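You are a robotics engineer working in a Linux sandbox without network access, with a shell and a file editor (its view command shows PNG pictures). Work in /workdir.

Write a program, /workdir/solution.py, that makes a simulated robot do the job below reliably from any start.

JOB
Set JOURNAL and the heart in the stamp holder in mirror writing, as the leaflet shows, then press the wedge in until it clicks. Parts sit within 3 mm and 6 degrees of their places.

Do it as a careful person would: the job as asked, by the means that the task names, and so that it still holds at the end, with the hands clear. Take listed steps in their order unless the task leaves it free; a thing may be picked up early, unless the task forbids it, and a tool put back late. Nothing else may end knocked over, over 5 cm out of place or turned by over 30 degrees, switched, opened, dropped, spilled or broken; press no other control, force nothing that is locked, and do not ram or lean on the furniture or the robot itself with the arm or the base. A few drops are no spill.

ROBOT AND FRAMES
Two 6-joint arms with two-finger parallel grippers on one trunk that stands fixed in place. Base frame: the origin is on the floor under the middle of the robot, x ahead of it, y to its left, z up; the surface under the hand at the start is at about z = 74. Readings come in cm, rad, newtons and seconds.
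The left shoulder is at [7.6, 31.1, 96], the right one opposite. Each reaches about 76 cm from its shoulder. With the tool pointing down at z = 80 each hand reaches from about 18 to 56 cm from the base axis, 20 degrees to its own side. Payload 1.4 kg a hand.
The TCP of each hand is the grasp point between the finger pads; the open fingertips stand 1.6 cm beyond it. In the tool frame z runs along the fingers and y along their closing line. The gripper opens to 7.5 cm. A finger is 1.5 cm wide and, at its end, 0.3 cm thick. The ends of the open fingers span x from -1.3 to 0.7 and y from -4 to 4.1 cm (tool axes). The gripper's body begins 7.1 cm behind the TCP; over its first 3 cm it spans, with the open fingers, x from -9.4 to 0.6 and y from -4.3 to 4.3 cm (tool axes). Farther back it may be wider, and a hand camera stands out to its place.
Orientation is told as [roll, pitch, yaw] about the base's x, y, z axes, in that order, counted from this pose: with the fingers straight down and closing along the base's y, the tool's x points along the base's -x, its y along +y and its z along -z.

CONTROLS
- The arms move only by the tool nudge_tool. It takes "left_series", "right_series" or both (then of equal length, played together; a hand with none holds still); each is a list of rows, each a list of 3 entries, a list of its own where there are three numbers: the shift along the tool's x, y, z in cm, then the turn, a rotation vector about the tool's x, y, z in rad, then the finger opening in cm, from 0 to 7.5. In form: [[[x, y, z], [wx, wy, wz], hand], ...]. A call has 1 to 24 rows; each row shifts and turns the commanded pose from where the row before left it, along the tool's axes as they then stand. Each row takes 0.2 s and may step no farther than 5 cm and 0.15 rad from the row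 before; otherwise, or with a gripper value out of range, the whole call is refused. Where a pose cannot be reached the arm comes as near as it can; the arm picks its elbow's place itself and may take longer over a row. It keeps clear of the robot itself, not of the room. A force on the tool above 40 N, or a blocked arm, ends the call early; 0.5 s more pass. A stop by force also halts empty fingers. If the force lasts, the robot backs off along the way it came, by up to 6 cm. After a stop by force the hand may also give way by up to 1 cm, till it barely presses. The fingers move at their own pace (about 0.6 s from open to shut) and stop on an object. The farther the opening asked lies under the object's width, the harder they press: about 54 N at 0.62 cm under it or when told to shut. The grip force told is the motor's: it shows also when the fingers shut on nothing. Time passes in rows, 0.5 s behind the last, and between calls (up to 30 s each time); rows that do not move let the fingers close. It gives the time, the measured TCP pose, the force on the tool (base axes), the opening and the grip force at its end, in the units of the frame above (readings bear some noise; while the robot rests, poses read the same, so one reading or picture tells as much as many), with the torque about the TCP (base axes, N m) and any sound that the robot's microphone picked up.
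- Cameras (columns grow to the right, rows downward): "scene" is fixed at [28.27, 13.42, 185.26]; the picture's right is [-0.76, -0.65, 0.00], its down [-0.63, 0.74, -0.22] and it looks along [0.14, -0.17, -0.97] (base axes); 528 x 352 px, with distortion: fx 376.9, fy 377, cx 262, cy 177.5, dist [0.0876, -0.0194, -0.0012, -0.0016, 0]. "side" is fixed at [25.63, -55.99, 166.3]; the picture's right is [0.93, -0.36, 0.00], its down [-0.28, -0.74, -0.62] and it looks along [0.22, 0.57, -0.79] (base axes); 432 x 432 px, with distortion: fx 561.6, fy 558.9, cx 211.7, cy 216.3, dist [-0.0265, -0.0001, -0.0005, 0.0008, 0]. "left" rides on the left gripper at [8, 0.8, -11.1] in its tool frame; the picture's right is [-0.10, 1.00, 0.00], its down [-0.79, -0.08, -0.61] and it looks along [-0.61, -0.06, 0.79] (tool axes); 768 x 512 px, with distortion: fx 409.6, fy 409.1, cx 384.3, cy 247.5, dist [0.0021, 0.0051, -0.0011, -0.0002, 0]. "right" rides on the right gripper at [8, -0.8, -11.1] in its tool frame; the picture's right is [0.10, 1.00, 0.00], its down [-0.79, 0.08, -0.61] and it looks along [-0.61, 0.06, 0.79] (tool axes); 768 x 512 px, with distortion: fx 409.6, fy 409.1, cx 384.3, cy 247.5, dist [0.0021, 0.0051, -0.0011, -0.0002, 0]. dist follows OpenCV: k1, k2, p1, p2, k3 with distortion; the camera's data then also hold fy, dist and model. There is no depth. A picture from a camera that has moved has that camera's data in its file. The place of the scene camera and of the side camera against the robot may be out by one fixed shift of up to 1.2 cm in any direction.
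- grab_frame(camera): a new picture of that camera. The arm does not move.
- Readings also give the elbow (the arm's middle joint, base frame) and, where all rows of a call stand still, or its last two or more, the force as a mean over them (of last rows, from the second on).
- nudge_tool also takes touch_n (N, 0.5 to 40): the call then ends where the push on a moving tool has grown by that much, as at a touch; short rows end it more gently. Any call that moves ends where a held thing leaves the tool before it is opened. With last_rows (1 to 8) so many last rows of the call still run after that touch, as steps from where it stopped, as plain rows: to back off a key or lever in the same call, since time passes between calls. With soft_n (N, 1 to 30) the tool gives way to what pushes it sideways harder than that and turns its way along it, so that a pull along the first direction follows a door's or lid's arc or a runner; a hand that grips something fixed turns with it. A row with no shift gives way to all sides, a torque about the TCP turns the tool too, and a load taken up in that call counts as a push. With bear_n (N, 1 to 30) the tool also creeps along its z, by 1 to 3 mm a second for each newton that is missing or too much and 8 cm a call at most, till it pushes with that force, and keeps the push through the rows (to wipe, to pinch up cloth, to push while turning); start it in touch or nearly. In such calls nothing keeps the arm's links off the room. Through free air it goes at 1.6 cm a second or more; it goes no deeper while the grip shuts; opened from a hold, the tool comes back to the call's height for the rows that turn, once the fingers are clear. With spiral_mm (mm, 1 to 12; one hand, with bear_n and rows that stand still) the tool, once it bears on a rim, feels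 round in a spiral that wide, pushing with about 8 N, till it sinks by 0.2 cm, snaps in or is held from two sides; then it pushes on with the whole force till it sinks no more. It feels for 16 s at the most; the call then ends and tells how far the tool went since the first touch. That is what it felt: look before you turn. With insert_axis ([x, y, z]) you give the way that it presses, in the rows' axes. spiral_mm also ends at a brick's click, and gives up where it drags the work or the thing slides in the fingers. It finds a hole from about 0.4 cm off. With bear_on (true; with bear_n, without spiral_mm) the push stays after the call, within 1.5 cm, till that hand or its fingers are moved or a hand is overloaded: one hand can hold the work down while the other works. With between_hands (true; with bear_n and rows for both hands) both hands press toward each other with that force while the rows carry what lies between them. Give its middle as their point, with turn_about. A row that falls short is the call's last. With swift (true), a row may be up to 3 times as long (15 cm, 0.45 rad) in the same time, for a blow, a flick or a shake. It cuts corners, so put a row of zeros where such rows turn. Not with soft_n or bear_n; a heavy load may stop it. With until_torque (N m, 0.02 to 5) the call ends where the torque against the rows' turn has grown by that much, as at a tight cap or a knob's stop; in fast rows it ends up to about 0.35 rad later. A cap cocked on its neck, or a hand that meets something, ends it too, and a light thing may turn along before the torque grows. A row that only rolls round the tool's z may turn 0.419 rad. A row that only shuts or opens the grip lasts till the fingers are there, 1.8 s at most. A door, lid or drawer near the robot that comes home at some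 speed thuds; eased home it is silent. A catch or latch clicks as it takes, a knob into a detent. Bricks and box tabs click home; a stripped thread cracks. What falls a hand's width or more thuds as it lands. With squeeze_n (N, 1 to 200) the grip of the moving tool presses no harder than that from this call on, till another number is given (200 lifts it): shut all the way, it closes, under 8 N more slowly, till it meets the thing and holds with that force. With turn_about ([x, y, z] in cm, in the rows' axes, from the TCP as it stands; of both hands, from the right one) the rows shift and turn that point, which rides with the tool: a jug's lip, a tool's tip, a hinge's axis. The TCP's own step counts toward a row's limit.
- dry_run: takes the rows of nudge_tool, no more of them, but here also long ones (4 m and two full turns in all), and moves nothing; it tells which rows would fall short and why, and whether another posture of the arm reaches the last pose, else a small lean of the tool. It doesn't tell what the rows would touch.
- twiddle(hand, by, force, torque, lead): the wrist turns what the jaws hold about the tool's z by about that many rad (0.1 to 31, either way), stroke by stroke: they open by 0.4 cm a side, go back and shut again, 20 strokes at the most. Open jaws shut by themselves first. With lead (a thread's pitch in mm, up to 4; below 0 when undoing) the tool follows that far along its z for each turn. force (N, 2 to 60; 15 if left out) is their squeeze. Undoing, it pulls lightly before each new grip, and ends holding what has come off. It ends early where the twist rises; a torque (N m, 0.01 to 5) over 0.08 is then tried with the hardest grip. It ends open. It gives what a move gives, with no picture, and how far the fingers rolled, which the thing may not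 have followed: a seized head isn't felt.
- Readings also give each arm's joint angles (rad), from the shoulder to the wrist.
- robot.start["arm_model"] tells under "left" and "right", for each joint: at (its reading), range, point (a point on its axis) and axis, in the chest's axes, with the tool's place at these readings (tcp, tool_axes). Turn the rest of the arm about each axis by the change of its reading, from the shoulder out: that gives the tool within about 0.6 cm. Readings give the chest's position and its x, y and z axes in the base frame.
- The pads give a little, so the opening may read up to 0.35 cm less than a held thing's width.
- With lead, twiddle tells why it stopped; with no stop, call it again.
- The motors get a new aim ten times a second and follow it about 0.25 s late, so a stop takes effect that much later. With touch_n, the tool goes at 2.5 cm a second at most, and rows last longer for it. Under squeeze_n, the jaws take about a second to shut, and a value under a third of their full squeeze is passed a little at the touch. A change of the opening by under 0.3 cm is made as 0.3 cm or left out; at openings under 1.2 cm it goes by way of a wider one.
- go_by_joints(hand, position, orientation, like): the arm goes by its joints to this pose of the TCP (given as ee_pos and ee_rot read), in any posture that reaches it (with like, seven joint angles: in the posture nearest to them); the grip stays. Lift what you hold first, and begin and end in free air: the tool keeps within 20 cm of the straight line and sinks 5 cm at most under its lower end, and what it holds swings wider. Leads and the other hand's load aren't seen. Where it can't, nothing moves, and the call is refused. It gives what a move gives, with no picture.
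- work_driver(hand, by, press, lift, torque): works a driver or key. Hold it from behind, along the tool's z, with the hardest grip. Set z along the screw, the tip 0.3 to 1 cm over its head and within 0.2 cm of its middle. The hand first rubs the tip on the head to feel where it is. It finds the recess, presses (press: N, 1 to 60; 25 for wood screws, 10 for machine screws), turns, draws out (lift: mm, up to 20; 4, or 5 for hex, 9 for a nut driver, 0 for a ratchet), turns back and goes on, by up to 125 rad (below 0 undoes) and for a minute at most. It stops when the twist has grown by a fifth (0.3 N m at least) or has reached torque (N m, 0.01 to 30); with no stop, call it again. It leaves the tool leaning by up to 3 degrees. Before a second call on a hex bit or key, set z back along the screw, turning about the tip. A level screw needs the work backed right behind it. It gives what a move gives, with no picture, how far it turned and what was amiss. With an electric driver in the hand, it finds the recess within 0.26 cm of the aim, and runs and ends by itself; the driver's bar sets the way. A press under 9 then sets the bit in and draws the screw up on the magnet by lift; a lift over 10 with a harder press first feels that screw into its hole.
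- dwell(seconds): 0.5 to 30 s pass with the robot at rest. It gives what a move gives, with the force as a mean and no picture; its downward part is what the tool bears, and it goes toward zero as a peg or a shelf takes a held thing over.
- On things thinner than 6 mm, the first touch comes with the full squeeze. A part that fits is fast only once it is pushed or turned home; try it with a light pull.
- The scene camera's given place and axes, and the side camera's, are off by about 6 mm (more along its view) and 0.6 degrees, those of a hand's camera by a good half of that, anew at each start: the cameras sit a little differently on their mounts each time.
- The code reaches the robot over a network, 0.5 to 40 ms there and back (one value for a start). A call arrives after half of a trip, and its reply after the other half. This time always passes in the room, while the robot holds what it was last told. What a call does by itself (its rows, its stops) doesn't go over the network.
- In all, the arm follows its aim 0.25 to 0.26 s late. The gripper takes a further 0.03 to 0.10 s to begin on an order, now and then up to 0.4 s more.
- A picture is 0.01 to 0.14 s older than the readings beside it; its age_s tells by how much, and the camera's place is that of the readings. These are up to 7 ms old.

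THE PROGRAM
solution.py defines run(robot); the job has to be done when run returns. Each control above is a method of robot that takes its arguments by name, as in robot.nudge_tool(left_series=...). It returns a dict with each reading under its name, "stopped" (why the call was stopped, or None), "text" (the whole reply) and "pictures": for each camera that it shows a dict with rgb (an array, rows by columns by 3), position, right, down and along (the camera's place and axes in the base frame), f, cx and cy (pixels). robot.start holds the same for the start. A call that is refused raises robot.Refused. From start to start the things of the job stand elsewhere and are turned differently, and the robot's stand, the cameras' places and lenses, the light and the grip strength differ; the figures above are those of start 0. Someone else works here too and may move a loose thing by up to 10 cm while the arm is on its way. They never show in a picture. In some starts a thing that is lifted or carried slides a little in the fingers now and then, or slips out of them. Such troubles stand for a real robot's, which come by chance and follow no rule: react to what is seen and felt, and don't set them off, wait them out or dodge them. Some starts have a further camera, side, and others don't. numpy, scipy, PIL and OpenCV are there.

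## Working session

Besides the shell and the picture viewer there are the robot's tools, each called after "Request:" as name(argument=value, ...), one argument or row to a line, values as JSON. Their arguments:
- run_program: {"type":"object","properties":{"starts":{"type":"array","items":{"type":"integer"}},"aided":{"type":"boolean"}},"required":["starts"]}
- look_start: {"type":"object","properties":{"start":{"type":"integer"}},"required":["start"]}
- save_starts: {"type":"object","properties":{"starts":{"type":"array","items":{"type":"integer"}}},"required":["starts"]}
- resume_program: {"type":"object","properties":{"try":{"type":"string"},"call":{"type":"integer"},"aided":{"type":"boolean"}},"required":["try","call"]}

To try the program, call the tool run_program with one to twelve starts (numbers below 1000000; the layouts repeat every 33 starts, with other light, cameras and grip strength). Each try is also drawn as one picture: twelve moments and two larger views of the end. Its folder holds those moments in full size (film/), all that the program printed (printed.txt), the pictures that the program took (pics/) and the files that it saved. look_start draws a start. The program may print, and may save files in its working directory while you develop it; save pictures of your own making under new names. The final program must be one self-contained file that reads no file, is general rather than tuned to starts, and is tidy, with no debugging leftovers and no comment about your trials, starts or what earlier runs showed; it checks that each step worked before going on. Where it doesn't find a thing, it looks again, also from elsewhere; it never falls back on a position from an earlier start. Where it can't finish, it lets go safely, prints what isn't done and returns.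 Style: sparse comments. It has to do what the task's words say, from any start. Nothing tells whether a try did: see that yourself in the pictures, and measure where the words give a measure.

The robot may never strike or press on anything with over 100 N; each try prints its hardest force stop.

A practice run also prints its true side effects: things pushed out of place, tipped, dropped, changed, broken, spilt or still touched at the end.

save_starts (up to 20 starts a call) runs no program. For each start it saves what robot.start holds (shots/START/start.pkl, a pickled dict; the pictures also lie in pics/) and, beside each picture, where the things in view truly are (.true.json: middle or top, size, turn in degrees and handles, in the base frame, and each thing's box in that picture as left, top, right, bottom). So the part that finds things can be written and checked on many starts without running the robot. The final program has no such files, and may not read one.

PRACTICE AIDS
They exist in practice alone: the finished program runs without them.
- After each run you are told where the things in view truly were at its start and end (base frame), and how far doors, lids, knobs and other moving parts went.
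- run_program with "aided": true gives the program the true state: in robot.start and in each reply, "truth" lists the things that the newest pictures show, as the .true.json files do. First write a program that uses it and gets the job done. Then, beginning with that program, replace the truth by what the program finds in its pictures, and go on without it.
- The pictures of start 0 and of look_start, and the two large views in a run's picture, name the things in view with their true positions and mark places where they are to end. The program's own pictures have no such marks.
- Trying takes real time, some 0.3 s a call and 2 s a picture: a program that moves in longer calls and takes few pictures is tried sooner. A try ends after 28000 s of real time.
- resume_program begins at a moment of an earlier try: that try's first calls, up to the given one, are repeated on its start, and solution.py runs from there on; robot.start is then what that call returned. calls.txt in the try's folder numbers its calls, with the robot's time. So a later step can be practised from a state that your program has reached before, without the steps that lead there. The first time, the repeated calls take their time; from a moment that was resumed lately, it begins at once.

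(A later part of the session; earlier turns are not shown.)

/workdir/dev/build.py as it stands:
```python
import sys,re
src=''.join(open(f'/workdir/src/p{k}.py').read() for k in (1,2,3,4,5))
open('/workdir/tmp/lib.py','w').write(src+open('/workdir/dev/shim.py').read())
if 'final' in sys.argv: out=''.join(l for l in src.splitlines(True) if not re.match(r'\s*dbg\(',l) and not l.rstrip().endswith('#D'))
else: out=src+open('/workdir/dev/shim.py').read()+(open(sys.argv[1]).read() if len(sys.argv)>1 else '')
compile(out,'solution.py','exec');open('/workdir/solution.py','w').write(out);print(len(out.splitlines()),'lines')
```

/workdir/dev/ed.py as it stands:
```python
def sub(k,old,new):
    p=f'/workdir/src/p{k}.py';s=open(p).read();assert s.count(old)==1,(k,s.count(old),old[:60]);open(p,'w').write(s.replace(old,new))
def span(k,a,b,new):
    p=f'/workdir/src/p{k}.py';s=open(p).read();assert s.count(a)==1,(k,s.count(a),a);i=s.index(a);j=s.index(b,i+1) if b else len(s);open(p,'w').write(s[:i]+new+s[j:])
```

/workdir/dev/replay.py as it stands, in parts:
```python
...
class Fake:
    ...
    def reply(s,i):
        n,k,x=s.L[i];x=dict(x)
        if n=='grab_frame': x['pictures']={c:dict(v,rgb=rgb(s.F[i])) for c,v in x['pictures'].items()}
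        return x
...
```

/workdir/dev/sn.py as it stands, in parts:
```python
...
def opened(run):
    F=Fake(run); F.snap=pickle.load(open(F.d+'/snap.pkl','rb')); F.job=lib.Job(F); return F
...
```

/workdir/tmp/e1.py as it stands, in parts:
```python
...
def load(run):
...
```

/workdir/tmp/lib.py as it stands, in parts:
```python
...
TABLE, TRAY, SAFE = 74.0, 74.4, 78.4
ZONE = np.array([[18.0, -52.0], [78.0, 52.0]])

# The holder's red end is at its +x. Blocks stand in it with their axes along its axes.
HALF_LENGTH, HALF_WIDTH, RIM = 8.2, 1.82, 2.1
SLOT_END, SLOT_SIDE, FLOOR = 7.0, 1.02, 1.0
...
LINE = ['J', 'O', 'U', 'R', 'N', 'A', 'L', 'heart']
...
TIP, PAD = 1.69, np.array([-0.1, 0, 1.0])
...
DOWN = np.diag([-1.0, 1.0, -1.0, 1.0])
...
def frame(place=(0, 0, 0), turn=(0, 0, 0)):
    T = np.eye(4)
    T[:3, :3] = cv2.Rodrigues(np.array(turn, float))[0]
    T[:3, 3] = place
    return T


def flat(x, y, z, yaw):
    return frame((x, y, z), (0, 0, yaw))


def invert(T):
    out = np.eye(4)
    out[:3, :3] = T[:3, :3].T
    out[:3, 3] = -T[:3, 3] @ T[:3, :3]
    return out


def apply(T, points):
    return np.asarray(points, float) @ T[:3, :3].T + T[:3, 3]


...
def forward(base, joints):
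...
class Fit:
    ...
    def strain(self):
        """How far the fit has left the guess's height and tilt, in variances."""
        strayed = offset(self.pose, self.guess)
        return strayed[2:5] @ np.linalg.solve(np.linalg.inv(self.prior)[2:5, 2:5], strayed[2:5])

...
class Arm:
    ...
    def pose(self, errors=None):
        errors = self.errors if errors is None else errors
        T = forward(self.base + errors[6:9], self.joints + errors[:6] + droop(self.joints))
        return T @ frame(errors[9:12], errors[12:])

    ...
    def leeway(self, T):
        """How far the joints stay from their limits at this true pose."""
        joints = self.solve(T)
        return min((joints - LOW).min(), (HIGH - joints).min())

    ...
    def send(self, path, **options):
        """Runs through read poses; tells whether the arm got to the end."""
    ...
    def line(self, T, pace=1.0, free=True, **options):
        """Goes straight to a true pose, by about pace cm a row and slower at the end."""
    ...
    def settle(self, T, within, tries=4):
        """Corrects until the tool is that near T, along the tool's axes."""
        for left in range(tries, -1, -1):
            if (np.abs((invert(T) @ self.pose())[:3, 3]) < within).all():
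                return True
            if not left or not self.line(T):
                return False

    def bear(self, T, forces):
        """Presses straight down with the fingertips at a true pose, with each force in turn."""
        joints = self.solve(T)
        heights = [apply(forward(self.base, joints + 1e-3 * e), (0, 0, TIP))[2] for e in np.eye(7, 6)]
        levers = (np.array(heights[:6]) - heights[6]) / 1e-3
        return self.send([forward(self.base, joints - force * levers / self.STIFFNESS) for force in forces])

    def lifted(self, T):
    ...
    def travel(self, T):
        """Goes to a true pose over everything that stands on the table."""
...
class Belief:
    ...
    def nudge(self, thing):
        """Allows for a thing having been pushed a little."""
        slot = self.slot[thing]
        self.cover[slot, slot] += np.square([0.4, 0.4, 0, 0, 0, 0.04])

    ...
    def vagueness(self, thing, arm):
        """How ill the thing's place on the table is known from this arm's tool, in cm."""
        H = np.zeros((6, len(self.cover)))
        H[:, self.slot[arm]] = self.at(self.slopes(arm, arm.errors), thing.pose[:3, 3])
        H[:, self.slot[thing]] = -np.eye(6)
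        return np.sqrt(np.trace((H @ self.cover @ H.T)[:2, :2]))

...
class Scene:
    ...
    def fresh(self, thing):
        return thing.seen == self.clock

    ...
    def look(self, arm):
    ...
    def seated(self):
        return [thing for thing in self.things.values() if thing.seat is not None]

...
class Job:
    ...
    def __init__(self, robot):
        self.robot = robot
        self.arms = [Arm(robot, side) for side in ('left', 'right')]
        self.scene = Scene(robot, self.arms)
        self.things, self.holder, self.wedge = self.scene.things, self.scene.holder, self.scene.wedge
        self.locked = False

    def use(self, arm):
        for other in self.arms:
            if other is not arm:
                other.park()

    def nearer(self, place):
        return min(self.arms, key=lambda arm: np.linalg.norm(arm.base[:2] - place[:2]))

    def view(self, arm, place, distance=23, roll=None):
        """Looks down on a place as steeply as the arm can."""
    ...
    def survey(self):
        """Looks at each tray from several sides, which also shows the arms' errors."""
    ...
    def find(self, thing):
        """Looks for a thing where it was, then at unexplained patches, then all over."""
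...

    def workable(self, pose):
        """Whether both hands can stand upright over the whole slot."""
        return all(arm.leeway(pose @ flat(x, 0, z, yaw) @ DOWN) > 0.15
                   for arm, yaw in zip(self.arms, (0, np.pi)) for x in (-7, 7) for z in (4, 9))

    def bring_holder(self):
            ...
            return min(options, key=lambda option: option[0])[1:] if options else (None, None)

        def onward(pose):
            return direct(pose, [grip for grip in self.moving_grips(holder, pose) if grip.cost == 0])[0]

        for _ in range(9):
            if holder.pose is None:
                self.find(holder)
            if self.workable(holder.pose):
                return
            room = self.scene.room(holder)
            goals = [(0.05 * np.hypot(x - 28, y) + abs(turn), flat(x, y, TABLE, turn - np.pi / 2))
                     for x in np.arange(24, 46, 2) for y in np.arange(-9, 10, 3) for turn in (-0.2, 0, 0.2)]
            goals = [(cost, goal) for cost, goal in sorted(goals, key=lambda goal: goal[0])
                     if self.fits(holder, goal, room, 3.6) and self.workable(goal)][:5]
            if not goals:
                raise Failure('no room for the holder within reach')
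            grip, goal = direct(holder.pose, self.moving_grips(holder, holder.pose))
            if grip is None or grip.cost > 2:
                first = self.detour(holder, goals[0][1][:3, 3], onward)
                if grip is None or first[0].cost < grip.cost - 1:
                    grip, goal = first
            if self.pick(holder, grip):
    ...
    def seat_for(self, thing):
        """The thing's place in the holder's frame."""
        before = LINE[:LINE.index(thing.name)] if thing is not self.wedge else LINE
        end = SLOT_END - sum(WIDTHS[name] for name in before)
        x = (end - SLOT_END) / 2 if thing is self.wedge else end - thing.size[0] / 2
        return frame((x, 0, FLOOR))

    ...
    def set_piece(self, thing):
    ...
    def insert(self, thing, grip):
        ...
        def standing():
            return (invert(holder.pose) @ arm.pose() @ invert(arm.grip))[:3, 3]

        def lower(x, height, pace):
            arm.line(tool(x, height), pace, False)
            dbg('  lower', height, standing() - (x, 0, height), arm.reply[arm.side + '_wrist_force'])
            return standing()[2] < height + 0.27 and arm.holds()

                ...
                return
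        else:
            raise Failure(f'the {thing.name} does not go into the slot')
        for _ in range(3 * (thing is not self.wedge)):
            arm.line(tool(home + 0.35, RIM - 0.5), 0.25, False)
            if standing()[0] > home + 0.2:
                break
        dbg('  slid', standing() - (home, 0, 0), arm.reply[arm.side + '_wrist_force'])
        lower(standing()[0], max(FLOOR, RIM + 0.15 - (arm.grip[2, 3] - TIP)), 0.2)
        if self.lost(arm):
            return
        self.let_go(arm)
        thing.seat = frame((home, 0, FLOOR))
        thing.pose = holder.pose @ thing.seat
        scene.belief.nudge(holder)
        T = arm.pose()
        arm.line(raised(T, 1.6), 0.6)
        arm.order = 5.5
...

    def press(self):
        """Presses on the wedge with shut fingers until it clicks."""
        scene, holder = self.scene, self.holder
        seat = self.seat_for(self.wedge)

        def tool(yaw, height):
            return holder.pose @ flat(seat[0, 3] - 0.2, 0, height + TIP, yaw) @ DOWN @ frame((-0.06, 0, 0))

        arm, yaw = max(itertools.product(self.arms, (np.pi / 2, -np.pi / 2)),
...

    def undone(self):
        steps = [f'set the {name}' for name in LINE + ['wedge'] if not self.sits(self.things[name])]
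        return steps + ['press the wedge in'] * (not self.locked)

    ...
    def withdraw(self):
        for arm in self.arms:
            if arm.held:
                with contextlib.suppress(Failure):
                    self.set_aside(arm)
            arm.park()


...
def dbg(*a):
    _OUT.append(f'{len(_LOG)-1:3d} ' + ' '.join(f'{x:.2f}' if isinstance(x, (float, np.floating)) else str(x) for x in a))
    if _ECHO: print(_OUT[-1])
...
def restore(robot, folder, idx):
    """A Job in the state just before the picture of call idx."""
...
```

```bash
cd /workdir && python - <<'E' 2>&1 | tail -60
import pickle, numpy as np
L=pickle.load(open('runs/023_start59/log.pkl','rb'))
for i in (267,268,278):
    print(i, L[i][0], [np.round(r[0],2).tolist()+np.round(r[1],3).tolist() for r in list(L[i][1].values())[0]][:4]); print(L[i][2]['text'][-500:]); print()
import glob
for r in sorted(glob.glob('runs/023_*')):
    L=pickle.load(open(r+'/log.pkl','rb'))
    ln=[l for l in open(r+'/dbg.txt') if '  press' in l][-1]; i=int(ln.split()[0])
    side='left' if 'left_series' in L[i][1] else 'right'
    print(r, side, L[i][2][side+'_ee_pos'], L[i][2][side+'_ee_rot'])
E
cat runs/024_start0/printed.txt | head -40
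```

```text
267 nudge_tool [[0.11, 0.33, 0.37, -0.014, 0.001, 0.001], [0.11, 0.32, 0.37, -0.014, 0.001, 0.001]]
ot's body; short by 0.4 cm and 0.017 rad)
right_ee_pos: [23.47, -48.15, 92.11]
right_ee_rot: [0.004, 0.033, 0.023]
right_wrist_force: [0.7, 0.2, 0.7]
right_moment: [-0.03, -0.03, 0.0]
right_opening: 5.46
right_grasp_force: 0.1
right_joint angles: [-0.677, 0.098, 0.0, 1.965, 1.107, 1.59, -0.7]
right_elbow: [9.6, -32.9, 122.29]
left joints allow a turn about the tool's z of: [2.269, -1.047]
chest position: [-0.03, -0.01, 95.99]
chest axes: [[1.0, 0.0, 0.0002], [0.0, 1.0, 0.0], [-0.0002, 0.0, 1.0]]

268 nudge_tool [[-0.12, -0.19, -0.87, 0.009, -0.003, -0.002], [-0.01, -0.07, -0.59, 0.003, 0.0, -0.001], [-0.02, -0.07, -0.59, 0.003, -0.0, -0.001], [-0.02, -0.07, -0.59, 0.003, -0.0, -0.001]]
1.581, 0.918]
left_elbow: [16.68, 17.9, 118.31]
right_ee_pos: [23.47, -48.15, 92.11]
right_ee_rot: [0.004, 0.033, 0.023]
right_wrist_force: [1.2, 0.0, -0.5]
right_moment: [-0.06, 0.0, -0.04]
right_opening: 5.46
right_grasp_force: 0.0
right_joint angles: [-0.677, 0.098, 0.0, 1.965, 1.107, 1.59, -0.7]
right_elbow: [9.6, -32.9, 122.29]
left joints allow a turn about the tool's z of: [2.443, -1.047]
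chest position: [-0.01, -0.01, 95.99]
chest axes: [[1.0, 0.0, 0.0], [0.0, 1.0, 0.0], [0.0, 0.0, 1.0]]

278 nudge_tool [[0.11, 0.31, 0.34, -0.013, 0.001, 0.001], [0.11, 0.31, 0.34, -0.013, 0.001, 0.001]]
 body; short by 0.3 cm and 0.017 rad)
right_ee_pos: [23.45, -48.15, 92.11]
right_ee_rot: [0.004, 0.033, 0.023]
right_wrist_force: [-0.5, -0.5, -1.2]
right_moment: [-0.03, -0.05, 0.01]
right_opening: 5.46
right_grasp_force: 0.0
right_joint angles: [-0.679, 0.098, 0.0, 1.965, 1.107, 1.59, -0.7]
right_elbow: [9.6, -32.9, 122.29]
left joints allow a turn about the tool's z of: [2.269, -1.047]
chest position: [-0.03, -0.01, 95.99]
chest axes: [[1.0, 0.0, 0.0002], [0.0, 1.0, 0.0], [-0.0002, 0.0, 1.0]]

runs/023_start39 left [28.53, 3.73, 78.6] [0.014, -0.004, 0.059]
runs/023_start5 left [28.44, 2.03, 78.75] [-0.017, -0.045, 0.03]
runs/023_start54 left [27.95, 2.99, 78.79] [0.031, 0.009, -0.012]
runs/023_start55 left [28.72, 3.12, 78.77] [0.021, 0.03, 0.054]
runs/023_start59 left [25.35, 6.14, 78.95] [-0.051, -0.017, 0.105]
runs/023_start60 left [28.44, 1.3, 78.95] [-0.035, -0.042, -0.056]
runs/023_start61 left [30.45, 3.21, 78.97] [-0.065, -0.047, 0.146]
runs/023_start63 left [29.58, 1.61, 78.85] [-0.054, -0.016, 0.023]
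runs/023_start64 left [28.2, 3.84, 78.42] [-0.033, -0.014, -0.073]
runs/023_start65 left [27.59, 2.15, 78.81] [-0.018, -0.009, 0.002]
every row is in reach
z 77 y -7 [20.6, 17.3, 20.6, 23.0, 27.1]
z 77 y 2 [20.6, 17.3, 20.6, 23.0, 27.1]
z 77 y 10 [20.6, 17.3, 20.6, 23.0, 27.1]
z 77 y 18 [20.6, 17.3, 20.6, 23.0, 27.1]
z 77 y 28 [20.6, 20.6, 20.6, 23.0, 27.1]
z 90 y -7 [14.1, 12.4, 14.1, 16.5, 16.5]
z 90 y 2 [14.1, 11.6, 14.1, 16.5, 16.5]
z 90 y 10 [14.1, 11.6, 14.1, 16.5, 16.5]
z 90 y 18 [14.1, 11.6, 14.1, 16.5, 16.5]
z 90 y 28 [16.5, 21.4, 18.9, 18.9, 22.2]
0 1 [33.87, 3.63, 79.85] None []
3 6 [17.01, 3.69, 79.79] None ["left hand out of reach, approached as far as the arm can: row 6 (row 6: the arm would meet the robot's body; short by 1.3 cm and 0.0 rad)"]
-3 6 [34.96, 3.55, 79.83] None []
-3 2 [41.06, 3.51, 79.99] None []
calls 261 real 22
```

```bash
cd /workdir && cat dev/data.py | head -50; for r in runs/023_*; do echo $r; grep -A40 'INSERT wedge' $r/dbg.txt | grep -e lower -e slid -e ready | cut -c1-100 | tail -4; done
```

```text
"""python dev/data.py RUN... : sightings with truth -> tmp/data_RUN.pkl"""
import sys; sys.path[:0]=['/workdir/dev']
from sn import *
from lib import *
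def nm(n): return 'holder' if 'holder' in n else 'wedge' if 'wedge' in n else 'heart' if 'heart' in n else n.split()[1].upper() if 'letter' in n else n
def truth(F,i):
    tr=F.L[i][2].get('truth'); tr=tr['things'] if isinstance(tr,dict) else tr
    return {nm(t['name']):t for t in tr or []}
if __name__=='__main__':
  up=lib.Belief.update
  for run in sys.argv[1:]:
    F=opened(run); out=[]
    def update(s,arm,sightings):
        cur['s']+=[(t.name,seen,noise,arm.pose()) for t,seen,noise,rest in sightings]; return up(s,arm,sightings)
    lib.Belief.update=update
    for i in sorted(F.snap):
        cur=dict(i=i,s=[],truth=truth(F,i)); arm,p=redo(F,i)
        cur.update(side=arm.side,joints=arm.joints,mount=arm.mount,held=getattr(arm.held,'name',None),grip=arm.grip,pose=arm.pose(),errors=arm.errors,things={n:t.pose for n,t in F.job.things.items()}); out.append(cur)
    pickle.dump(out,open(f'/workdir/tmp/data_{run}.pkl','wb'))
runs/023_start39
266   ready [ 0.06 -0.05  2.57]
267   lower 1.60 [ 0.09 -0.08  0.04] [-1.2, -0.5, 0.6]
267   slid [ 0.44 -0.08  1.64] [-1.2, -0.5, 0.6]
268   lower 1.08 [-0.03 -0.01  0.19] [-0.5, -0.5, 1.6]
runs/023_start5
310   lower 1.60 [-0.07 -0.02  0.35] [0.7, 0.0, 0.7]
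311   lower 1.60 [-0.06 -0.02  0.14] [-0.2, -0.1, 1.0]
311   slid [ 0.29 -0.02  1.74] [-0.2, -0.1, 1.0]
312   lower 1.03 [ 0.02 -0.03  0.19] [-1.8, 0.1, 2.2]
runs/023_start54
300   ready [-0.03 -0.03  2.56]
301   lower 1.60 [ 0.07 -0.07 -0.02] [-0.6, -0.7, 0.6]
301   slid [ 0.42 -0.07  1.58] [-0.6, -0.7, 0.6]
302   lower 1.00 [-0.03 -0.05  0.25] [-1.3, -0.9, 3.0]
runs/023_start55
287   ready [0.09 0.04 2.63]
288   lower 1.60 [0.09 0.03 0.04] [0.3, -0.8, 1.3]
288   slid [0.44 0.03 1.64] [0.3, -0.8, 1.3]
289   lower 1.00 [0.05 0.01 0.14] [0.2, 1.1, 2.6]
runs/023_start59
252   ready [-0.05  0.04  2.66]
253   lower 1.60 [0.   0.05 0.11] [0.3, 0.4, 1.6]
253   slid [0.35 0.05 1.71] [0.3, 0.4, 1.6]
254   lower 1.00 [-0.02  0.06  0.34] [1.2, 1.5, 3.6]
runs/023_start60
253   ready [-0.13 -0.02  2.65]
254   lower 1.60 [ 0.   -0.06 -0.02] [-3.3, -4.0, 1.1]
254   slid [ 0.35 -0.06  1.58] [-3.3, -4.0, 1.1]
255   lower 1.00 [-0.12  0.01  0.23] [-0.7, -1.7, 1.3]
runs/023_start61
243   ready [-0.06 -0.05  2.55]
244   lower 1.60 [-0.05 -0.03  0.06] [-0.2, 0.8, 0.8]
244   slid [ 0.3  -0.03  1.66] [-0.2, 0.8, 0.8]
245   lower 1.00 [-0.09  0.02  0.21] [-0.6, -0.4, 2.1]
runs/023_start63
252   ready [-0.07  0.02  2.61]
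253   lower 1.60 [ 0.   -0.03  0.13] [0.1, -0.1, 1.2]
253   slid [ 0.35 -0.03  1.73] [0.1, -0.1, 1.2]
254   lower 1.01 [-0.06 -0.03  0.27] [0.3, 1.2, 1.4]
runs/023_start64
285   ready [-0.04 -0.03  2.61]
286   lower 1.60 [ 0.05 -0.1  -0.06] [-1.6, -0.2, 0.3]
286   slid [ 0.4  -0.1   1.54] [-1.6, -0.2, 0.3]
287   lower 1.00 [ 0.02 -0.07  0.38] [-0.9, -0.5, 2.8]
runs/023_start65
339   lower 1.60 [-0.01  0.05  0.52] [-1.5, -1.4, 2.4]
340   lower 1.60 [-0.02  0.03  0.1 ] [1.2, 0.3, 1.8]
340   slid [0.33 0.03 1.7 ] [1.2, 0.3, 1.8]
341   lower 1.00 [0.   0.02 0.25] [0.0, -0.5, 2.2]
```

```bash
cd /workdir && cat dev/ed.py && cat > tmp/e1.py <<'E'
import sys; sys.path[:0]=['/workdir/dev']
from ed import *
sub(3,"""        return self.send([forward(self.base, joints - force * levers / self.STIFFNESS) for force in forces])
""","""        path = [forward(self.base, joints - force * levers / self.STIFFNESS) for force in forces]
        reached = self.send(path)
        if not self.reply['stopped']:
            self.command = path[-1]
        return reached
""")
sub(5,'''    def workable(self, pose):
        """Whether both hands can stand upright over the whole slot."""
        return all(arm.leeway(pose @ flat(x, 0, z, yaw) @ DOWN) > 0.15
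                   for arm, yaw in zip(self.arms, (0, np.pi)) for x in (-7, 7) for z in (4, 9))
''','''    def workable(self, pose, spare=0.0):
        """Whether both hands can stand upright over the whole slot, clear of the robot."""
        return (apply(pose, [(-7, 0, 0), (7, 0, 0)])[:, 0].min() > 27.5 + spare
                and all(arm.leeway(pose @ flat(x, 0, z, yaw) @ DOWN) > 0.12 + 0.04 * spare
                        for arm, yaw in zip(self.arms, (0, np.pi)) for x in (-7, 7) for z in (4, 9)))
''')
sub(5,"0.05 * np.hypot(x - 28, y)","0.05 * np.hypot(x - 30.5, y)")
sub(5,"for x in np.arange(24, 46, 2) for y","for x in np.arange(29.5, 46) for y")
sub(5,"and self.workable(goal)][:5]","and self.workable(goal, 1.5)][:5]")
sub(5,"""        lower(standing()[0], max(FLOOR, RIM + 0.15 - (arm.grip[2, 3] - TIP)), 0.2)
""","""        x, height = standing()[0], max(FLOOR, RIM + 0.15 - (arm.grip[2, 3] - TIP))
        if thing is self.wedge:
            # On its narrow foot it tips over if it is let go under strain.
            x, height = x - 0.2, height + 0.12
            arm.line(tool(x, RIM - 0.6), 0.1, False)
        lower(x, height, 0.2)
""")
span(5,"    def press(self):","    def undone(self):",'''    def press(self, again):
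        """Presses on the wedge with shut fingers until it clicks."""
        scene, holder = self.scene, self.holder
        middle = self.seat_for(self.wedge)[0, 3] - 0.2

        def tool(yaw, height, x=middle):
            return holder.pose @ flat(x, 0, height + TIP, yaw) @ DOWN @ frame((-0.06, 0, 0))

        def aimed():
            scene.belief.nudge(holder)
            arm.travel(tool(yaw, 6.0))
            scene.look(arm)
            if not scene.fresh(holder) or scene.belief.vagueness(holder, arm) > 0.3:
                self.find(holder)
                return False
            return self.wedge.seat is not None and self.workable(holder.pose)

        arm, yaw = max(itertools.product(self.arms, (np.pi / 2, -np.pi / 2)),
                       key=lambda way: min(way[0].leeway(tool(way[1], 3)), 0.3) + 0.01 * way[0].sign)
        self.use(arm)
        arm.order, arm.clicked = 0, False
        if again and aimed():
            # A wedge that leans on the holder's end cannot go in, so it is stood up.
            for height, x, pace in ((5, -8.4, 1), (2.9, -8.4, 0.6), (2.55, -8.3, 0.2), (2.55, -7.15, 0.15),
                                    (2.9, -7.8, 0.2), (5, -7.8, 0.6)):
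                arm.line(tool(yaw, height, x), pace, x < -7.5)
                dbg('  right', apply(invert(holder.pose) @ arm.pose(), (0.06, 0, TIP)), arm.reply[arm.side + '_wrist_force'])
        if not aimed():
            return False
        arm.line(tool(yaw, 4.1), 0.6)
        arm.settle(tool(yaw, 4.1), (0.15, 0.08, 0.2))
        arm.line(tool(yaw, 3.35), 0.3, False)
        for force in range(12, 49 if again else 37, 4):
            if not arm.bear(tool(yaw, 3.2), np.arange(2 if force == 12 else force - 2, force + 1, 2)):
                break
            dbg('  press', force, apply(invert(holder.pose) @ arm.pose(), (0.06, 0, TIP)), arm.reply[arm.side + '_wrist_force'], arm.clicked)
            if arm.clicked:
                break
        if not arm.reply['stopped']:
            arm.bear(tool(yaw, 3.2), np.linspace(force - 4, 0, 6))
        arm.line(tool(yaw, 6.0), 0.7)
        self.pressed = True
        return arm.clicked

    def work(self):
        self.survey()
        for _ in range(6):
            for name in LINE + ['wedge']:
                self.set_piece(self.things[name])
            self.bring_holder()
            self.locked = self.press(self.pressed)
            if self.locked:
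                break
        self.view(self.nearer(self.holder.pose[:3, 3]), self.holder.pose[:3, 3], 20)

''')
sub(5,"        self.locked = False\n","        self.pressed = self.locked = False\n")
E
python tmp/e1.py && python dev/build.py && python - <<'E'
import sys; sys.path[:0]=['/workdir/dev','/workdir/tmp']
from sn import *
from lib import *
F=opened('023_start64'); j=F.job
for x in np.arange(27,40):
    p=flat(x,0,74,-np.pi/2)
    print(x, [round(min(arm.leeway(p @ flat(xx, 0, z, yaw) @ DOWN) for xx in (-7,7) for z in (4,9)),2) for arm,yaw in zip(j.arms,(0,np.pi))])
E
grep -n -e 'look' -e press runs/023_start64/dbg.txt | tail -32 | cut -c1-100 | head -12
```

```text
def sub(k,old,new):
    p=f'/workdir/src/p{k}.py';s=open(p).read();assert s.count(old)==1,(k,s.count(old),old[:60]);open(p,'w').write(s.replace(old,new))
def span(k,a,b,new):
    p=f'/workdir/src/p{k}.py';s=open(p).read();assert s.count(a)==1,(k,s.count(a),a);i=s.index(a);j=s.index(b,i+1) if b else len(s);open(p,'w').write(s[:i]+new+s[j:])
1689 lines
27 [np.float64(0.4), np.float64(0.4)]
28 [np.float64(0.38), np.float64(0.38)]
29 [np.float64(0.36), np.float64(0.36)]
30 [np.float64(0.34), np.float64(0.34)]
31 [np.float64(0.32), np.float64(0.32)]
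32 [np.float64(0.3), np.float64(0.3)]
33 [np.float64(0.27), np.float64(0.27)]
34 [np.float64(0.24), np.float64(0.24)]
35 [np.float64(0.2), np.float64(0.2)]
36 [np.float64(0.16), np.float64(0.16)]
37 [np.float64(0.07), np.float64(0.07)]
38 [np.float64(-0.13), np.float64(-0.13)]
39 [np.float64(-0.26), np.float64(-0.26)]
301:300   press 20 [-6.53 -0.02  3.1 ] [0.6, -1.4, 18.7] False
302:301   press 24 [-6.55 -0.04  3.04] [-0.1, 1.1, 23.5] False
303:302   press 28 [-6.72 -0.23  2.92] [-0.5, -0.9, 25.7] False
304:303   press 32 [-6.79 -0.26  2.82] [1.1, -0.4, 29.5] False
305:304   press 36 [-6.92 -0.39  2.51] [-2.5, 0.6, 33.3] False
306:305   press 40 [-6.94 -0.42  2.48] [1.3, -1.8, 34.9] False
309:308  look left ho0.8 J@6.40,0.08 O@4.96,0.04 U@3.26,-0.02 R@1.61,0.00 N@-0.03,0.02 A@-1.67,0.04 
310:311   press 12 [-6.54 -0.04  3.25] [-0.4, -0.5, 12.3] False
311:312   press 16 [-6.56 -0.07  3.19] [0.0, 0.5, 16.0] False
312:313   press 20 [-6.58 -0.08  3.16] [-1.4, 1.3, 20.2] False
313:314   press 24 [-6.66 -0.11  3.1 ] [-0.1, -2.7, 21.8] False
314:315   press 28 [-6.76 -0.26  2.97] [0.1, -1.8, 26.4] False
```

```bash
cd /workdir && grep -e look runs/023_start64/dbg.txt | tail -8 | cut -c1-30; cat > tmp/x5.py <<'E'

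_ECHO = True
def _run(robot):
    job, arm = restore(robot, '/workdir/runs/023_start64', 294)
    print(job.press(True))
    job.view(job.nearer(job.holder.pose[:3, 3]), job.holder.pose[:3, 3], 20)
    job.withdraw()
E
python dev/build.py tmp/x5.py
```

```text
279  look right ho0.9 J@6.39,0
282  look right ho0.6 A@-1.70,
291  look right ho0.6 wedge@-6
294  look left ho0.8 J@6.37,0.
308  look left ho0.8 J@6.40,0.
322  look left ho0.7 J@6.42,0.
338  look left ho0.7 J@6.44,0.
354  look right ho0.9 J@6.38,0
1696 lines
```

Request:
resume_program(
  try="023_start64",
  call=293,
  aided=true,
)

```text
start 64: the program ran to its end; ended at 439 s after 11 calls; force stops 0; side effects: none; picture: runs/025_start64/film.png
truly, at the start (base frame, cm): stamp holder middle [58.4, -2.5, 75.0], turned -86.0 degrees; letter j block middle [54.9, 12.6, 75.6], turned -87.0 degrees; letter o block middle [48.9, 12.3, 75.6], turned -87.0 degrees; letter u block middle [51.6, -18.5, 75.6], turned -127.0 degrees; letter r block middle [56.4, -22.1, 75.6], turned -127.0 degrees; letter n block middle [48.6, 17.8, 75.6], turned -87.0 degrees; letter a block middle [54.3, 23.6, 75.6], turned -87.0 degrees; letter l block middle [48.3, 23.3, 75.6], turned -87.0 degrees; heart block middle [48.3, -22.9, 75.6], turned -127.0 degrees; locking wedge middle [45.0, -27.3, 75.5], turned -127.0 degrees; letter t block middle [49.8, -30.9, 75.6], turned -127.0 degrees; letter s block middle [53.1, -26.5, 75.6], turned -127.0 degrees; white type tray middle [50.7, -24.7, 74.4], turned -127.0 degrees; grey type tray middle [51.6, 17.9, 74.4], turned -87.0 degrees; letter e block middle [54.6, 18.1, 75.6], turned -87.0 degrees
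truly, at the end (base frame, cm): stamp holder middle [29.2, -2.2, 75.0], turned -91.0 degrees; letter j block middle [29.1, -8.5, 76.2], turned -91.0 degrees; letter o block middle [29.1, -7.1, 76.2], turned -91.0 degrees; letter u block middle [29.1, -5.4, 76.2], turned -91.0 degrees; letter r block middle [29.2, -3.8, 76.2], turned -91.0 degrees; letter n block middle [29.2, -2.1, 76.2], turned -91.0 degrees; letter a block middle [29.2, -0.5, 76.2], turned -91.0 degrees; letter l block middle [29.2, 1.0, 76.2], turned -91.0 degrees; heart block middle [29.3, 2.5, 76.2], turned -91.0 degrees; locking wedge middle [29.3, 4.1, 76.2], turned -91.0 degrees; letter t block middle [49.8, -30.9, 75.6], turned -127.0 degrees; letter s block middle [53.1, -26.5, 75.6], turned -127.0 degrees; white type tray middle [50.7, -24.7, 74.4], turned -127.0 degrees; grey type tray middle [51.6, 17.9, 74.4], turned -87.0 degrees
  2    holder 0.77 206 ends 22 23 True 68.42 66.84
  2    wedge top 0.67
  2  look left ho0.8 J@6.39,0.03 O@4.95,0.05 U@3.24,-0.01 R@1.60,0.00 N@0.03,0.02 A@-1.62,0.03 L@-3.12,-0.02 heart@-4.63,-0.00 wedge@-6.18,0.00 w [ 0.    0.   -0.01]
  4    holder 0.74 207 ends 21 22 True 66.34 67.78
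  4    wedge top 0.67
  4  look left ho0.7 J@6.40,0.02 O@4.96,0.04 U@3.25,-0.02 R@1.61,-0.01 N@-0.03,0.01 A@-1.67,0.02 L@-3.11,-0.03 heart@-4.62,-0.01 wedge@-6.18,0.00 w [ 0.    0.   -0.01]
False
  7    holder 0.86 226 ends 22 22 True 74.82 68.09
  7    wedge top 1.00
  7  look right ho0.9 J@6.40,-0.00 O@4.89,0.02 U@3.23,0.04 R@1.58,0.05 N@-0.07,0.00 A@-1.66,0.02 L@-3.18,-0.03 heart@-4.63,-0.01 wedge@-6.18,0.00 w [-0. -0. -0.]
calls 9 real 10
```

```bash
cd /workdir && cat > tmp/e1.py <<'E'
import sys; sys.path[:0]=['/workdir/dev']
from ed import *
span(5,"            goals = [(0.05 * np.hypot(x - 30.5, y)","            goals = [(cost, goal) for cost",'''            goals = [(0.05 * np.hypot(x, y) + abs(turn), flat(*WORK + (x, y), TABLE, turn - np.pi / 2))
                     for x in range(-1, 8) for y in range(-10, 7, 2) for turn in (-0.2, 0, 0.2)]
''')
sub(1,"ZONE = np.array([[18.0, -52.0], [78.0, 52.0]])\n","ZONE = np.array([[18.0, -52.0], [78.0, 52.0]])\nWORK = np.array([30.5, 2.0])\n")
sub(5,"self.wedge.seat is not None and self.workable(holder.pose)","self.wedge.seat is not None and self.workable(holder.pose, -1)")
sub(5,"            if self.workable(holder.pose):\n","            if self.workable(holder.pose, -0.8 if self.scene.seated() else 0.5):\n")
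sub(5,"def workable(self, pose, spare=0.0):","def workable(self, pose, spare):")
E
python tmp/e1.py && python dev/build.py tmp/x5.py
```

```text
1697 lines
```

Request:
resume_program(
  try="023_start64",
  call=293,
  aided=true,
)

```text
start 64: the program ran to its end; ended at 464 s after 30 calls; force stops 0; side effects: none; picture: runs/026_start64/film.png
truly, at the start (base frame, cm): stamp holder middle [58.4, -2.5, 75.0], turned -86.0 degrees; letter j block middle [54.9, 12.6, 75.6], turned -87.0 degrees; letter o block middle [48.9, 12.3, 75.6], turned -87.0 degrees; letter u block middle [51.6, -18.5, 75.6], turned -127.0 degrees; letter r block middle [56.4, -22.1, 75.6], turned -127.0 degrees; letter n block middle [48.6, 17.8, 75.6], turned -87.0 degrees; letter a block middle [54.3, 23.6, 75.6], turned -87.0 degrees; letter l block middle [48.3, 23.3, 75.6], turned -87.0 degrees; heart block middle [48.3, -22.9, 75.6], turned -127.0 degrees; locking wedge middle [45.0, -27.3, 75.5], turned -127.0 degrees; letter t block middle [49.8, -30.9, 75.6], turned -127.0 degrees; letter s block middle [53.1, -26.5, 75.6], turned -127.0 degrees; white type tray middle [50.7, -24.7, 74.4], turned -127.0 degrees; grey type tray middle [51.6, 17.9, 74.4], turned -87.0 degrees; letter e block middle [54.6, 18.1, 75.6], turned -87.0 degrees
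truly, at the end (base frame, cm): stamp holder middle [29.2, -2.1, 75.0], turned -91.0 degrees; letter j block middle [29.1, -8.5, 76.2], turned -91.0 degrees; letter o block middle [29.1, -7.0, 76.2], turned -91.0 degrees; letter u block middle [29.1, -5.4, 76.2], turned -91.0 degrees; letter r block middle [29.2, -3.8, 76.2], turned -91.0 degrees; letter n block middle [29.2, -2.1, 76.2], turned -91.0 degrees; letter a block middle [29.2, -0.5, 76.2], turned -91.0 degrees; letter l block middle [29.2, 1.0, 76.2], turned -91.0 degrees; heart block middle [29.3, 2.5, 76.2], turned -91.0 degrees; locking wedge middle [29.3, 4.0, 76.2], turned -91.0 degrees; letter t block middle [49.8, -30.9, 75.6], turned -127.0 degrees; white type tray middle [50.7, -24.7, 74.4], turned -127.0 degrees; letter s block middle [53.1, -26.5, 75.6], turned -127.0 degrees; grey type tray middle [51.6, 17.9, 74.4], turned -87.0 degrees
  2    holder 0.76 204 ends 22 23 True 67.98 67.33
  2    wedge top 0.67
  2  look left ho0.8 J@6.43,0.08 O@4.93,0.03 U@3.29,0.05 R@1.65,0.06 N@0.01,0.01 A@-1.64,0.02 L@-3.14,-0.03 heart@-4.58,-0.01 wedge@-6.18,0.00 w [ 0.    0.   -0.01]
  3   right [-8.35  0.12  4.99] [1.4, -1.9, -0.6]
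  4   right [-8.35 -0.05  3.02] [-0.6, -0.8, 0.8]
  5   right [-8.31 -0.01  2.49] [0.3, 0.5, 0.4]
  6   right [-7.22  0.04  2.5 ] [-1.5, 1.9, 0.0]
  7   right [-7.84  0.1   2.85] [1.3, -0.4, -1.2]
  8   right [-7.77 -0.02  4.98] [0.0, 0.3, -0.7]
 10    holder 0.75 203 ends 21 22 True 66.64 67.64
 10    wedge top 1.00
 10  look left ho0.8 J@6.43,0.08 O@4.93,0.03 U@3.29,0.05 R@1.65,-0.00 N@0.00,0.01 A@-1.64,0.02 L@-3.15,-0.02 heart@-4.59,-0.00 wedge@-6.18,0.00 w [ 0.    0.   -0.01]
 13   press 12 [-6.85 -0.09  3.13] [0.1, -0.6, 12.2] False
 14   press 16 [-6.85 -0.1   3.07] [1.2, 0.2, 14.8] False
 15   press 20 [-6.89 -0.13  3.01] [2.1, -1.1, 18.2] False
 16   press 24 [-6.91 -0.15  2.98] [0.4, -1.0, 21.8] False
 17   press 28 [-7.01 -0.26  2.88] [-0.7, -0.1, 24.7] False
 18   press 32 [-7.13 -0.36  2.78] [1.6, -1.6, 29.0] False
 19   press 36 [-7.28 -0.53  2.43] [-0.2, -0.3, 30.0] False
 20   press 40 [-7.3  -0.55  2.38] [1.5, -1.0, 34.4] False
 21 STOP None time_s: 447.6
left_ee_pos: [28.28, 4.02, 78.18]
left_ee_rot: [-0.019, -0.009, -0.077]
left_wrist_force: [0.0, -0.5, 36.0]
left_moment: [-0.05, 0.12, -0.04]
left_opening: 0.0
left_grasp_force: 38.6
left_joint angles: [0.775, 0.607, 0.0, 1.862, 0.653, 1.56, 0.698]
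left_elbow: [18.2, 18.11, 117.7]
left
False
 26    holder 0.86 225 ends 22 22 True 77.25 67.93
 26    wedge top 1.00
 26  look right ho0.9 J@6.37,0.01 O@4.92,0.03 U@3.20,-0.02 R@1.62,-0.00 N@-0.04,0.01 A@-1.69,0.03 L@-3.14,-0.02 heart@-4.66,0.00 wedge@-6.18,0.00 w [-0. -0. -0.]
calls 28 real 30
```

```bash
cd /workdir && ls runs/026_start64/pics runs/026_start64/film; cat dev/sn.py | head -60; python - <<'E'
import pickle, numpy as np
L=pickle.load(open('runs/026_start64/log.pkl','rb'))
for i,l in enumerate(L):
    tr=l[2].get('truth')
    if l[0]=='grab_frame' and tr:
        tr=tr['things'] if isinstance(tr,dict) else tr
        for t in tr:
            if 'wedge' in t['name'] or 'holder' in t['name'] or 'heart' in t['name']: print(i,t)
E
```

```text
runs/026_start64/film:
00_418s.png
01_418s.png
02_418s.png
03_441s.png
04_441s.png
05_441s.png
06_441s.png
07_441s.png
08_441s.png
09_464s.png
10_464s.png
11_464s.png

runs/026_start64/pics:
335_left.json
335_left.png
336_right.json
336_right.png
338_left.json
338_left.png
346_left.json
346_left.png
363_right.json
363_right.png
"""python dev/sn.py RUN idx[:x0,y0,x1,y1],... zoom cols : redo recorded looks from their snapshots with the current lib"""
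import sys; sys.path[:0]=['/workdir/dev','/workdir/tmp']
from replay import *
import lib,copy
def opened(run):
    F=Fake(run); F.snap=pickle.load(open(F.d+'/snap.pkl','rb')); F.job=lib.Job(F); return F
def redo(F,i):
    job,snap=F.job,F.snap[i]
    job.scene.clock,job.scene.belief.cover=snap['clock'],snap['cover'].astype(float)
    for n,d in snap['things'].items(): vars(job.things[n]).update(copy.deepcopy(d))
    for arm,d in zip(job.arms,snap['arms']): arm.swing=d['joints'][0]; arm.carries=True; vars(arm).update(copy.deepcopy(d)); arm.held=job.things.get(d['held'])
    arm=job.arms[snap['side']=='right']; F.i=i-1; del lib._OUT[:]
    return arm,lib._look0(job.scene,arm)
if __name__=='__main__':
    z=float(sys.argv[1]); n=int(sys.argv[2]); ims=[]; Fs={}
    for a in sys.argv[3:]:
        r,i,*c=a.split(':'); F=Fs[r]=Fs.get(r) or opened(r); arm,p=redo(F,int(i))
        print('\n'.join(i+l[3:] for l in lib._OUT))
        items=[(t,t.pose) for t in F.job.things.values() if t.pose is not None and t is not arm.held]
        if arm.held: items.append((arm.held,arm.pose()@lib.invert(arm.grip)))
        crop=[int(v) for v in c[0].split(',')] if c else (ims and crop or [0,0,768,512])
        im=overlay(lib,p,items,z=z); x0,y0,x1,y1=crop; im=im[int(y0*z):,int(x0*z):][:int((y1-y0)*z),:int((x1-x0)*z)].copy()
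        cv2.putText(im,r+':'+i,(4,14),0,.5,(0,255,255)); ims.append(im)
    while len(ims)%n: ims.append(ims[0]*0)
    cv2.imwrite('/workdir/tmp/a.png',np.vstack([np.hstack(ims[i:i+n]) for i in range(0,len(ims),n)]))
2 {'name': 'stamp holder', 'centre': [29.2, -2.2, 75.0], 'size': [16.4, 3.6, 2.1], 'yaw': -91.0, 'tilt': 0, 'foot_top_z': [74.0, 76.1]}
2 {'name': 'heart block', 'centre': [29.3, 2.5, 76.2], 'size': [1.5, 1.8, 2.5], 'yaw': -91.0, 'tilt': 0, 'foot_top_z': [75.0, 77.5]}
2 {'name': 'locking wedge', 'centre': [29.3, 4.1, 76.2], 'size': [1.4, 1.8, 2.2], 'yaw': -91.0, 'tilt': 24, 'foot_top_z': [74.9, 77.5]}
10 {'name': 'stamp holder', 'centre': [29.2, -2.2, 75.0], 'size': [16.4, 3.6, 2.1], 'yaw': -91.0, 'tilt': 0, 'foot_top_z': [74.0, 76.1]}
10 {'name': 'heart block', 'centre': [29.3, 2.4, 76.2], 'size': [1.5, 1.8, 2.5], 'yaw': -91.0, 'tilt': 0, 'foot_top_z': [75.0, 77.5]}
10 {'name': 'locking wedge', 'centre': [29.3, 3.9, 76.2], 'size': [1.4, 1.8, 2.2], 'yaw': -91.0, 'tilt': 10, 'foot_top_z': [75.0, 77.4]}
26 {'name': 'stamp holder', 'centre': [29.2, -2.1, 75.0], 'size': [16.4, 3.6, 2.1], 'yaw': -91.0, 'tilt': 0, 'foot_top_z': [74.0, 76.1]}
26 {'name': 'heart block', 'centre': [29.3, 2.5, 76.2], 'size': [1.5, 1.8, 2.5], 'yaw': -91.0, 'tilt': 0, 'foot_top_z': [75.0, 77.5]}
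26 {'name': 'locking wedge', 'centre': [29.3, 4.0, 76.2], 'size': [1.4, 1.8, 2.2], 'yaw': -91.0, 'tilt': 8, 'foot_top_z': [75.0, 77.3]}
```

```bash
cd /workdir && python - <<'E'
import cv2, numpy as np
ims=[]
for n in ('338_left','346_left','363_right'):
    im=cv2.imread(f'runs/026_start64/pics/{n}.png'); ims.append(im)
cv2.imwrite('tmp/a.png', np.vstack([np.hstack([ims[0],ims[1]]),np.hstack([ims[2],ims[2]*0])]))
E
```

```text
(no output)
```

View /workdir/tmp/a.png

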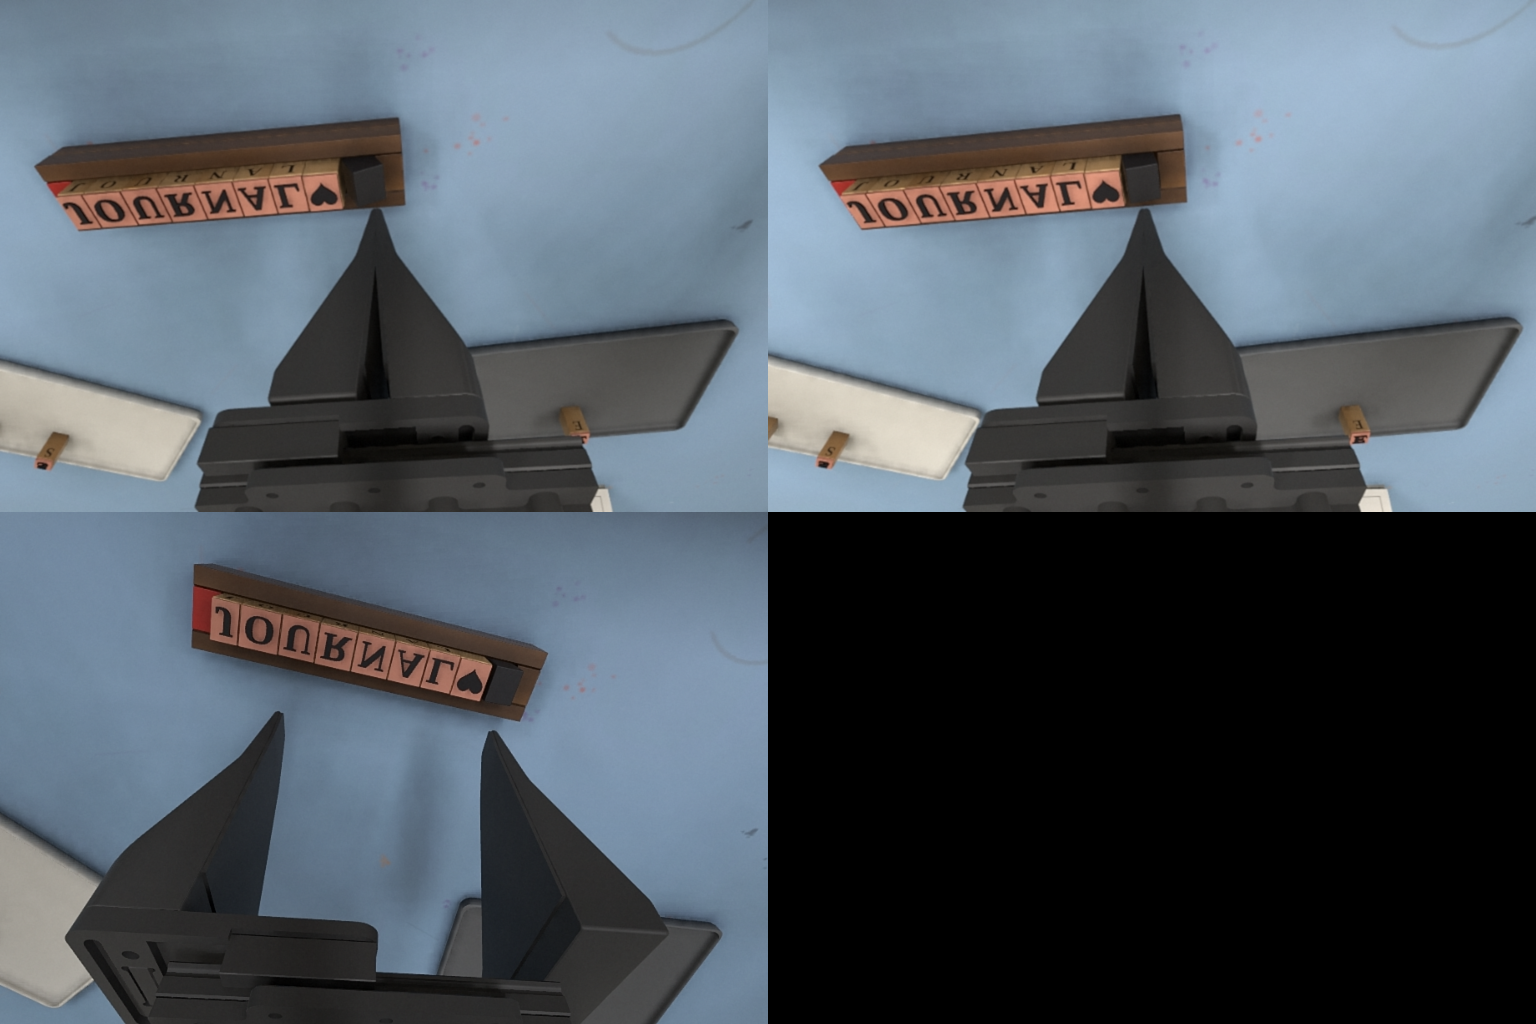

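```bash
cd /workdir && python - <<'E'
import pickle, numpy as np,glob
for r in sorted(glob.glob('runs/023_*')):
  L=pickle.load(open(r+'/log.pkl','rb')); out=[]
  for i,l in enumerate(L):
    tr=l[2].get('truth')
    if l[0]=='grab_frame' and tr:
        tr=tr['things'] if isinstance(tr,dict) else tr
        d={t['name']:t for t in tr}
        w,h=d.get('locking wedge'),d.get('stamp holder')
        if w and h and np.linalg.norm(np.subtract(w['centre'],h['centre'])[:2])<8:
            a=np.radians(h['yaw']); v=np.subtract(w['centre'],h['centre'])
            out.append(f"{i}: x{v[0]*np.cos(a)+v[1]*np.sin(a):.2f} z{w['centre'][2]} t{w['tilt']}")
  print(r[9:],' | '.join(out))
E
grep -A32 'PICK wedge' runs/023_start64/dbg.txt | tail -33 | grep -v -e ends -e like | cut -c1-130 | head -26
```

```text
start39 260: x3.49 z79.7 t0 | 263: x-6.70 z77.9 t1 | 272: x-6.30 z76.2 t0 | 275: x-6.30 z76.2 t0 | 285: x-6.30 z76.1 t0
start5 290: x3.40 z79.8 t3 | 293: x-6.70 z77.9 t3 | 301: x3.30 z79.7 t3 | 305: x-6.90 z77.9 t3 | 316: x-6.30 z76.2 t0 | 319: x-6.30 z76.2 t0 | 329: x-6.30 z76.1 t0
start54 293: x3.60 z79.6 t1 | 296: x-6.60 z77.7 t1 | 306: x-6.20 z76.2 t0 | 309: x-6.20 z76.2 t0 | 322: x-6.20 z76.1 t0
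start55 280: x3.70 z79.7 t3 | 284: x-6.80 z78.0 t2 | 293: x-6.20 z76.2 t0 | 296: x-6.20 z76.2 t0 | 304: x-6.20 z76.1 t0
start59 244: x3.40 z79.7 t1 | 248: x-6.90 z77.6 t5 | 258: x-6.20 z76.2 t0 | 261: x-6.20 z76.2 t0 | 271: x-6.20 z76.2 t0 | 281: x-6.20 z76.2 t0 | 293: x-6.21 z76.2 t0 | 304: x-6.20 z76.2 t0
start60 248: x3.50 z79.8 t0 | 251: x-6.60 z77.8 t1 | 259: x-6.30 z76.2 t0 | 262: x-6.30 z76.2 t0 | 271: x-6.30 z76.1 t0
start61 237: x3.61 z79.7 t0 | 240: x-6.86 z77.7 t0 | 249: x-6.26 z76.2 t0 | 252: x-6.26 z76.2 t0 | 261: x-6.26 z76.1 t0
start63 245: x3.70 z79.8 t2 | 248: x-6.90 z77.7 t2 | 258: x-6.30 z76.2 t0 | 261: x-6.30 z76.2 t0 | 271: x-6.30 z76.1 t0
start64 279: x3.71 z79.3 t1 | 282: x-7.21 z77.7 t1 | 291: x-6.30 z76.2 t24 | 294: x-6.30 z76.2 t24 | 308: x-6.20 z76.2 t24 | 322: x-6.20 z76.2 t24 | 338: x-6.30 z76.2 t24 | 354: x-6.20 z76.2 t14
start65 331: x3.71 z79.7 t0 | 334: x-6.81 z77.8 t6 | 345: x-6.31 z76.2 t0 | 348: x-6.31 z76.2 t0 | 359: x-6.31 z76.1 t0
270 PICK wedge right [ 43.4  -27.53  74.41] 0.92 tilt 0.00 span 1.80 at [ 0.1  -0.    2.99]
272    wedge 2.65 [ 43.46 -27.74  74.47]
272  look right ho0.8 T0.8 we0.9  w [-0.02  0.    0.01]
275  at grip [-0.08 -0.05 -0.03]
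276  shut 1.65 [-0.07 -0.06 -0.03]
277   hand wedge 0.50 48 [-0.   -0.01  0.06 -0.   -0.03  0.  ]
277  look right T0.9 S0.8  w [-0.02 -0.   -0.03]
279   hand wedge 0.48 48 [ 0.04 -0.02 -0.01  0.    0.02  0.  ]
279  look right ho0.9 J@6.39,0.01 O@4.95,0.03 w [0.   0.   0.01]
279 INSERT wedge [ 3.9  -0.36  4.46] 0.06
281   lower 2.85 [-0.05  0.08  0.09] [-0.6, -1.8, 0.0]
282   hand wedge 0.50 48 [ 0.03  0.01 -0.01  0.    0.02  0.  ]
282  look right ho0.6 A@-1.70,0.01 L@-3.19,-0.04 heart@-4.97,-0.02 w [ 0.   -0.06  0.02]
282   hover [-0.08  0.31  2.92]
285   ready [-0.04 -0.03  2.61]
286   lower 1.60 [ 0.05 -0.1  -0.06] [-1.6, -0.2, 0.3]
286   slid [ 0.4  -0.1   1.54] [-1.6, -0.2, 0.3]
287   lower 1.00 [ 0.02 -0.07  0.38] [-0.9, -0.5, 2.8]
291    wedge top 1.00
291  look right ho0.6 wedge@-6.18,0.00 w [-0.   -0.    0.01]
294    wedge top 0.67
294  look left ho0.8 J@6.37,0.05 O@4.93,0.01 U@3.22,0.03 R@1.65,-0.01 N@0.00,0.01 A@-1.64,0.04 L@-3.15,-0.00 heart@-4.59,0.02 wedg
298   press 12 [-6.5   0.01  3.18] [-0.1, -0.2, 12.4] False
299   press 16 [-6.52 -0.01  3.14] [0.1, -0.1, 14.7] False
300   press 20 [-6.53 -0.02  3.1 ] [0.6, -1.4, 18.7] False
```

```bash
cd /workdir && cat > tmp/e1.py <<'E'
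import sys; sys.path[:0]=['/workdir/dev']
from ed import *
sub(5,"self.seat_for(self.wedge)[0, 3] - 0.2","self.seat_for(self.wedge)[0, 3] - 0.05")
sub(5,"(2.55, -7.15, 0.15)","(2.55, -6.6, 0.15)")
sub(5,"(2.9, -7.8, 0.2), (5, -7.8, 0.6)","(2.9, -7.3, 0.2), (5, -7.3, 0.6)")
sub(5,"pace, x < -7.5)","pace, x < -7)")
E
python tmp/e1.py && python dev/build.py tmp/x5.py; cat > tmp/w.py <<'E'
import pickle, numpy as np,sys
for r in sys.argv[1:]:
  L=pickle.load(open(r+'/log.pkl','rb')); out=[]
  for i,l in enumerate(L):
    tr=l[2].get('truth')
    if l[0]=='grab_frame' and tr:
        tr=tr['things'] if isinstance(tr,dict) else tr
        d={t['name']:t for t in tr}
        w,h=d.get('locking wedge'),d.get('stamp holder')
        if w and h and np.linalg.norm(np.subtract(w['centre'],h['centre'])[:2])<8:
            a=np.radians(h['yaw']); v=np.subtract(w['centre'],h['centre'])
            out.append(f"{i}: x{v[0]*np.cos(a)+v[1]*np.sin(a):.2f} z{w['centre'][2]} t{w['tilt']}")
  print(r[9:],' | '.join(out))
E
```

```text
1697 lines
```

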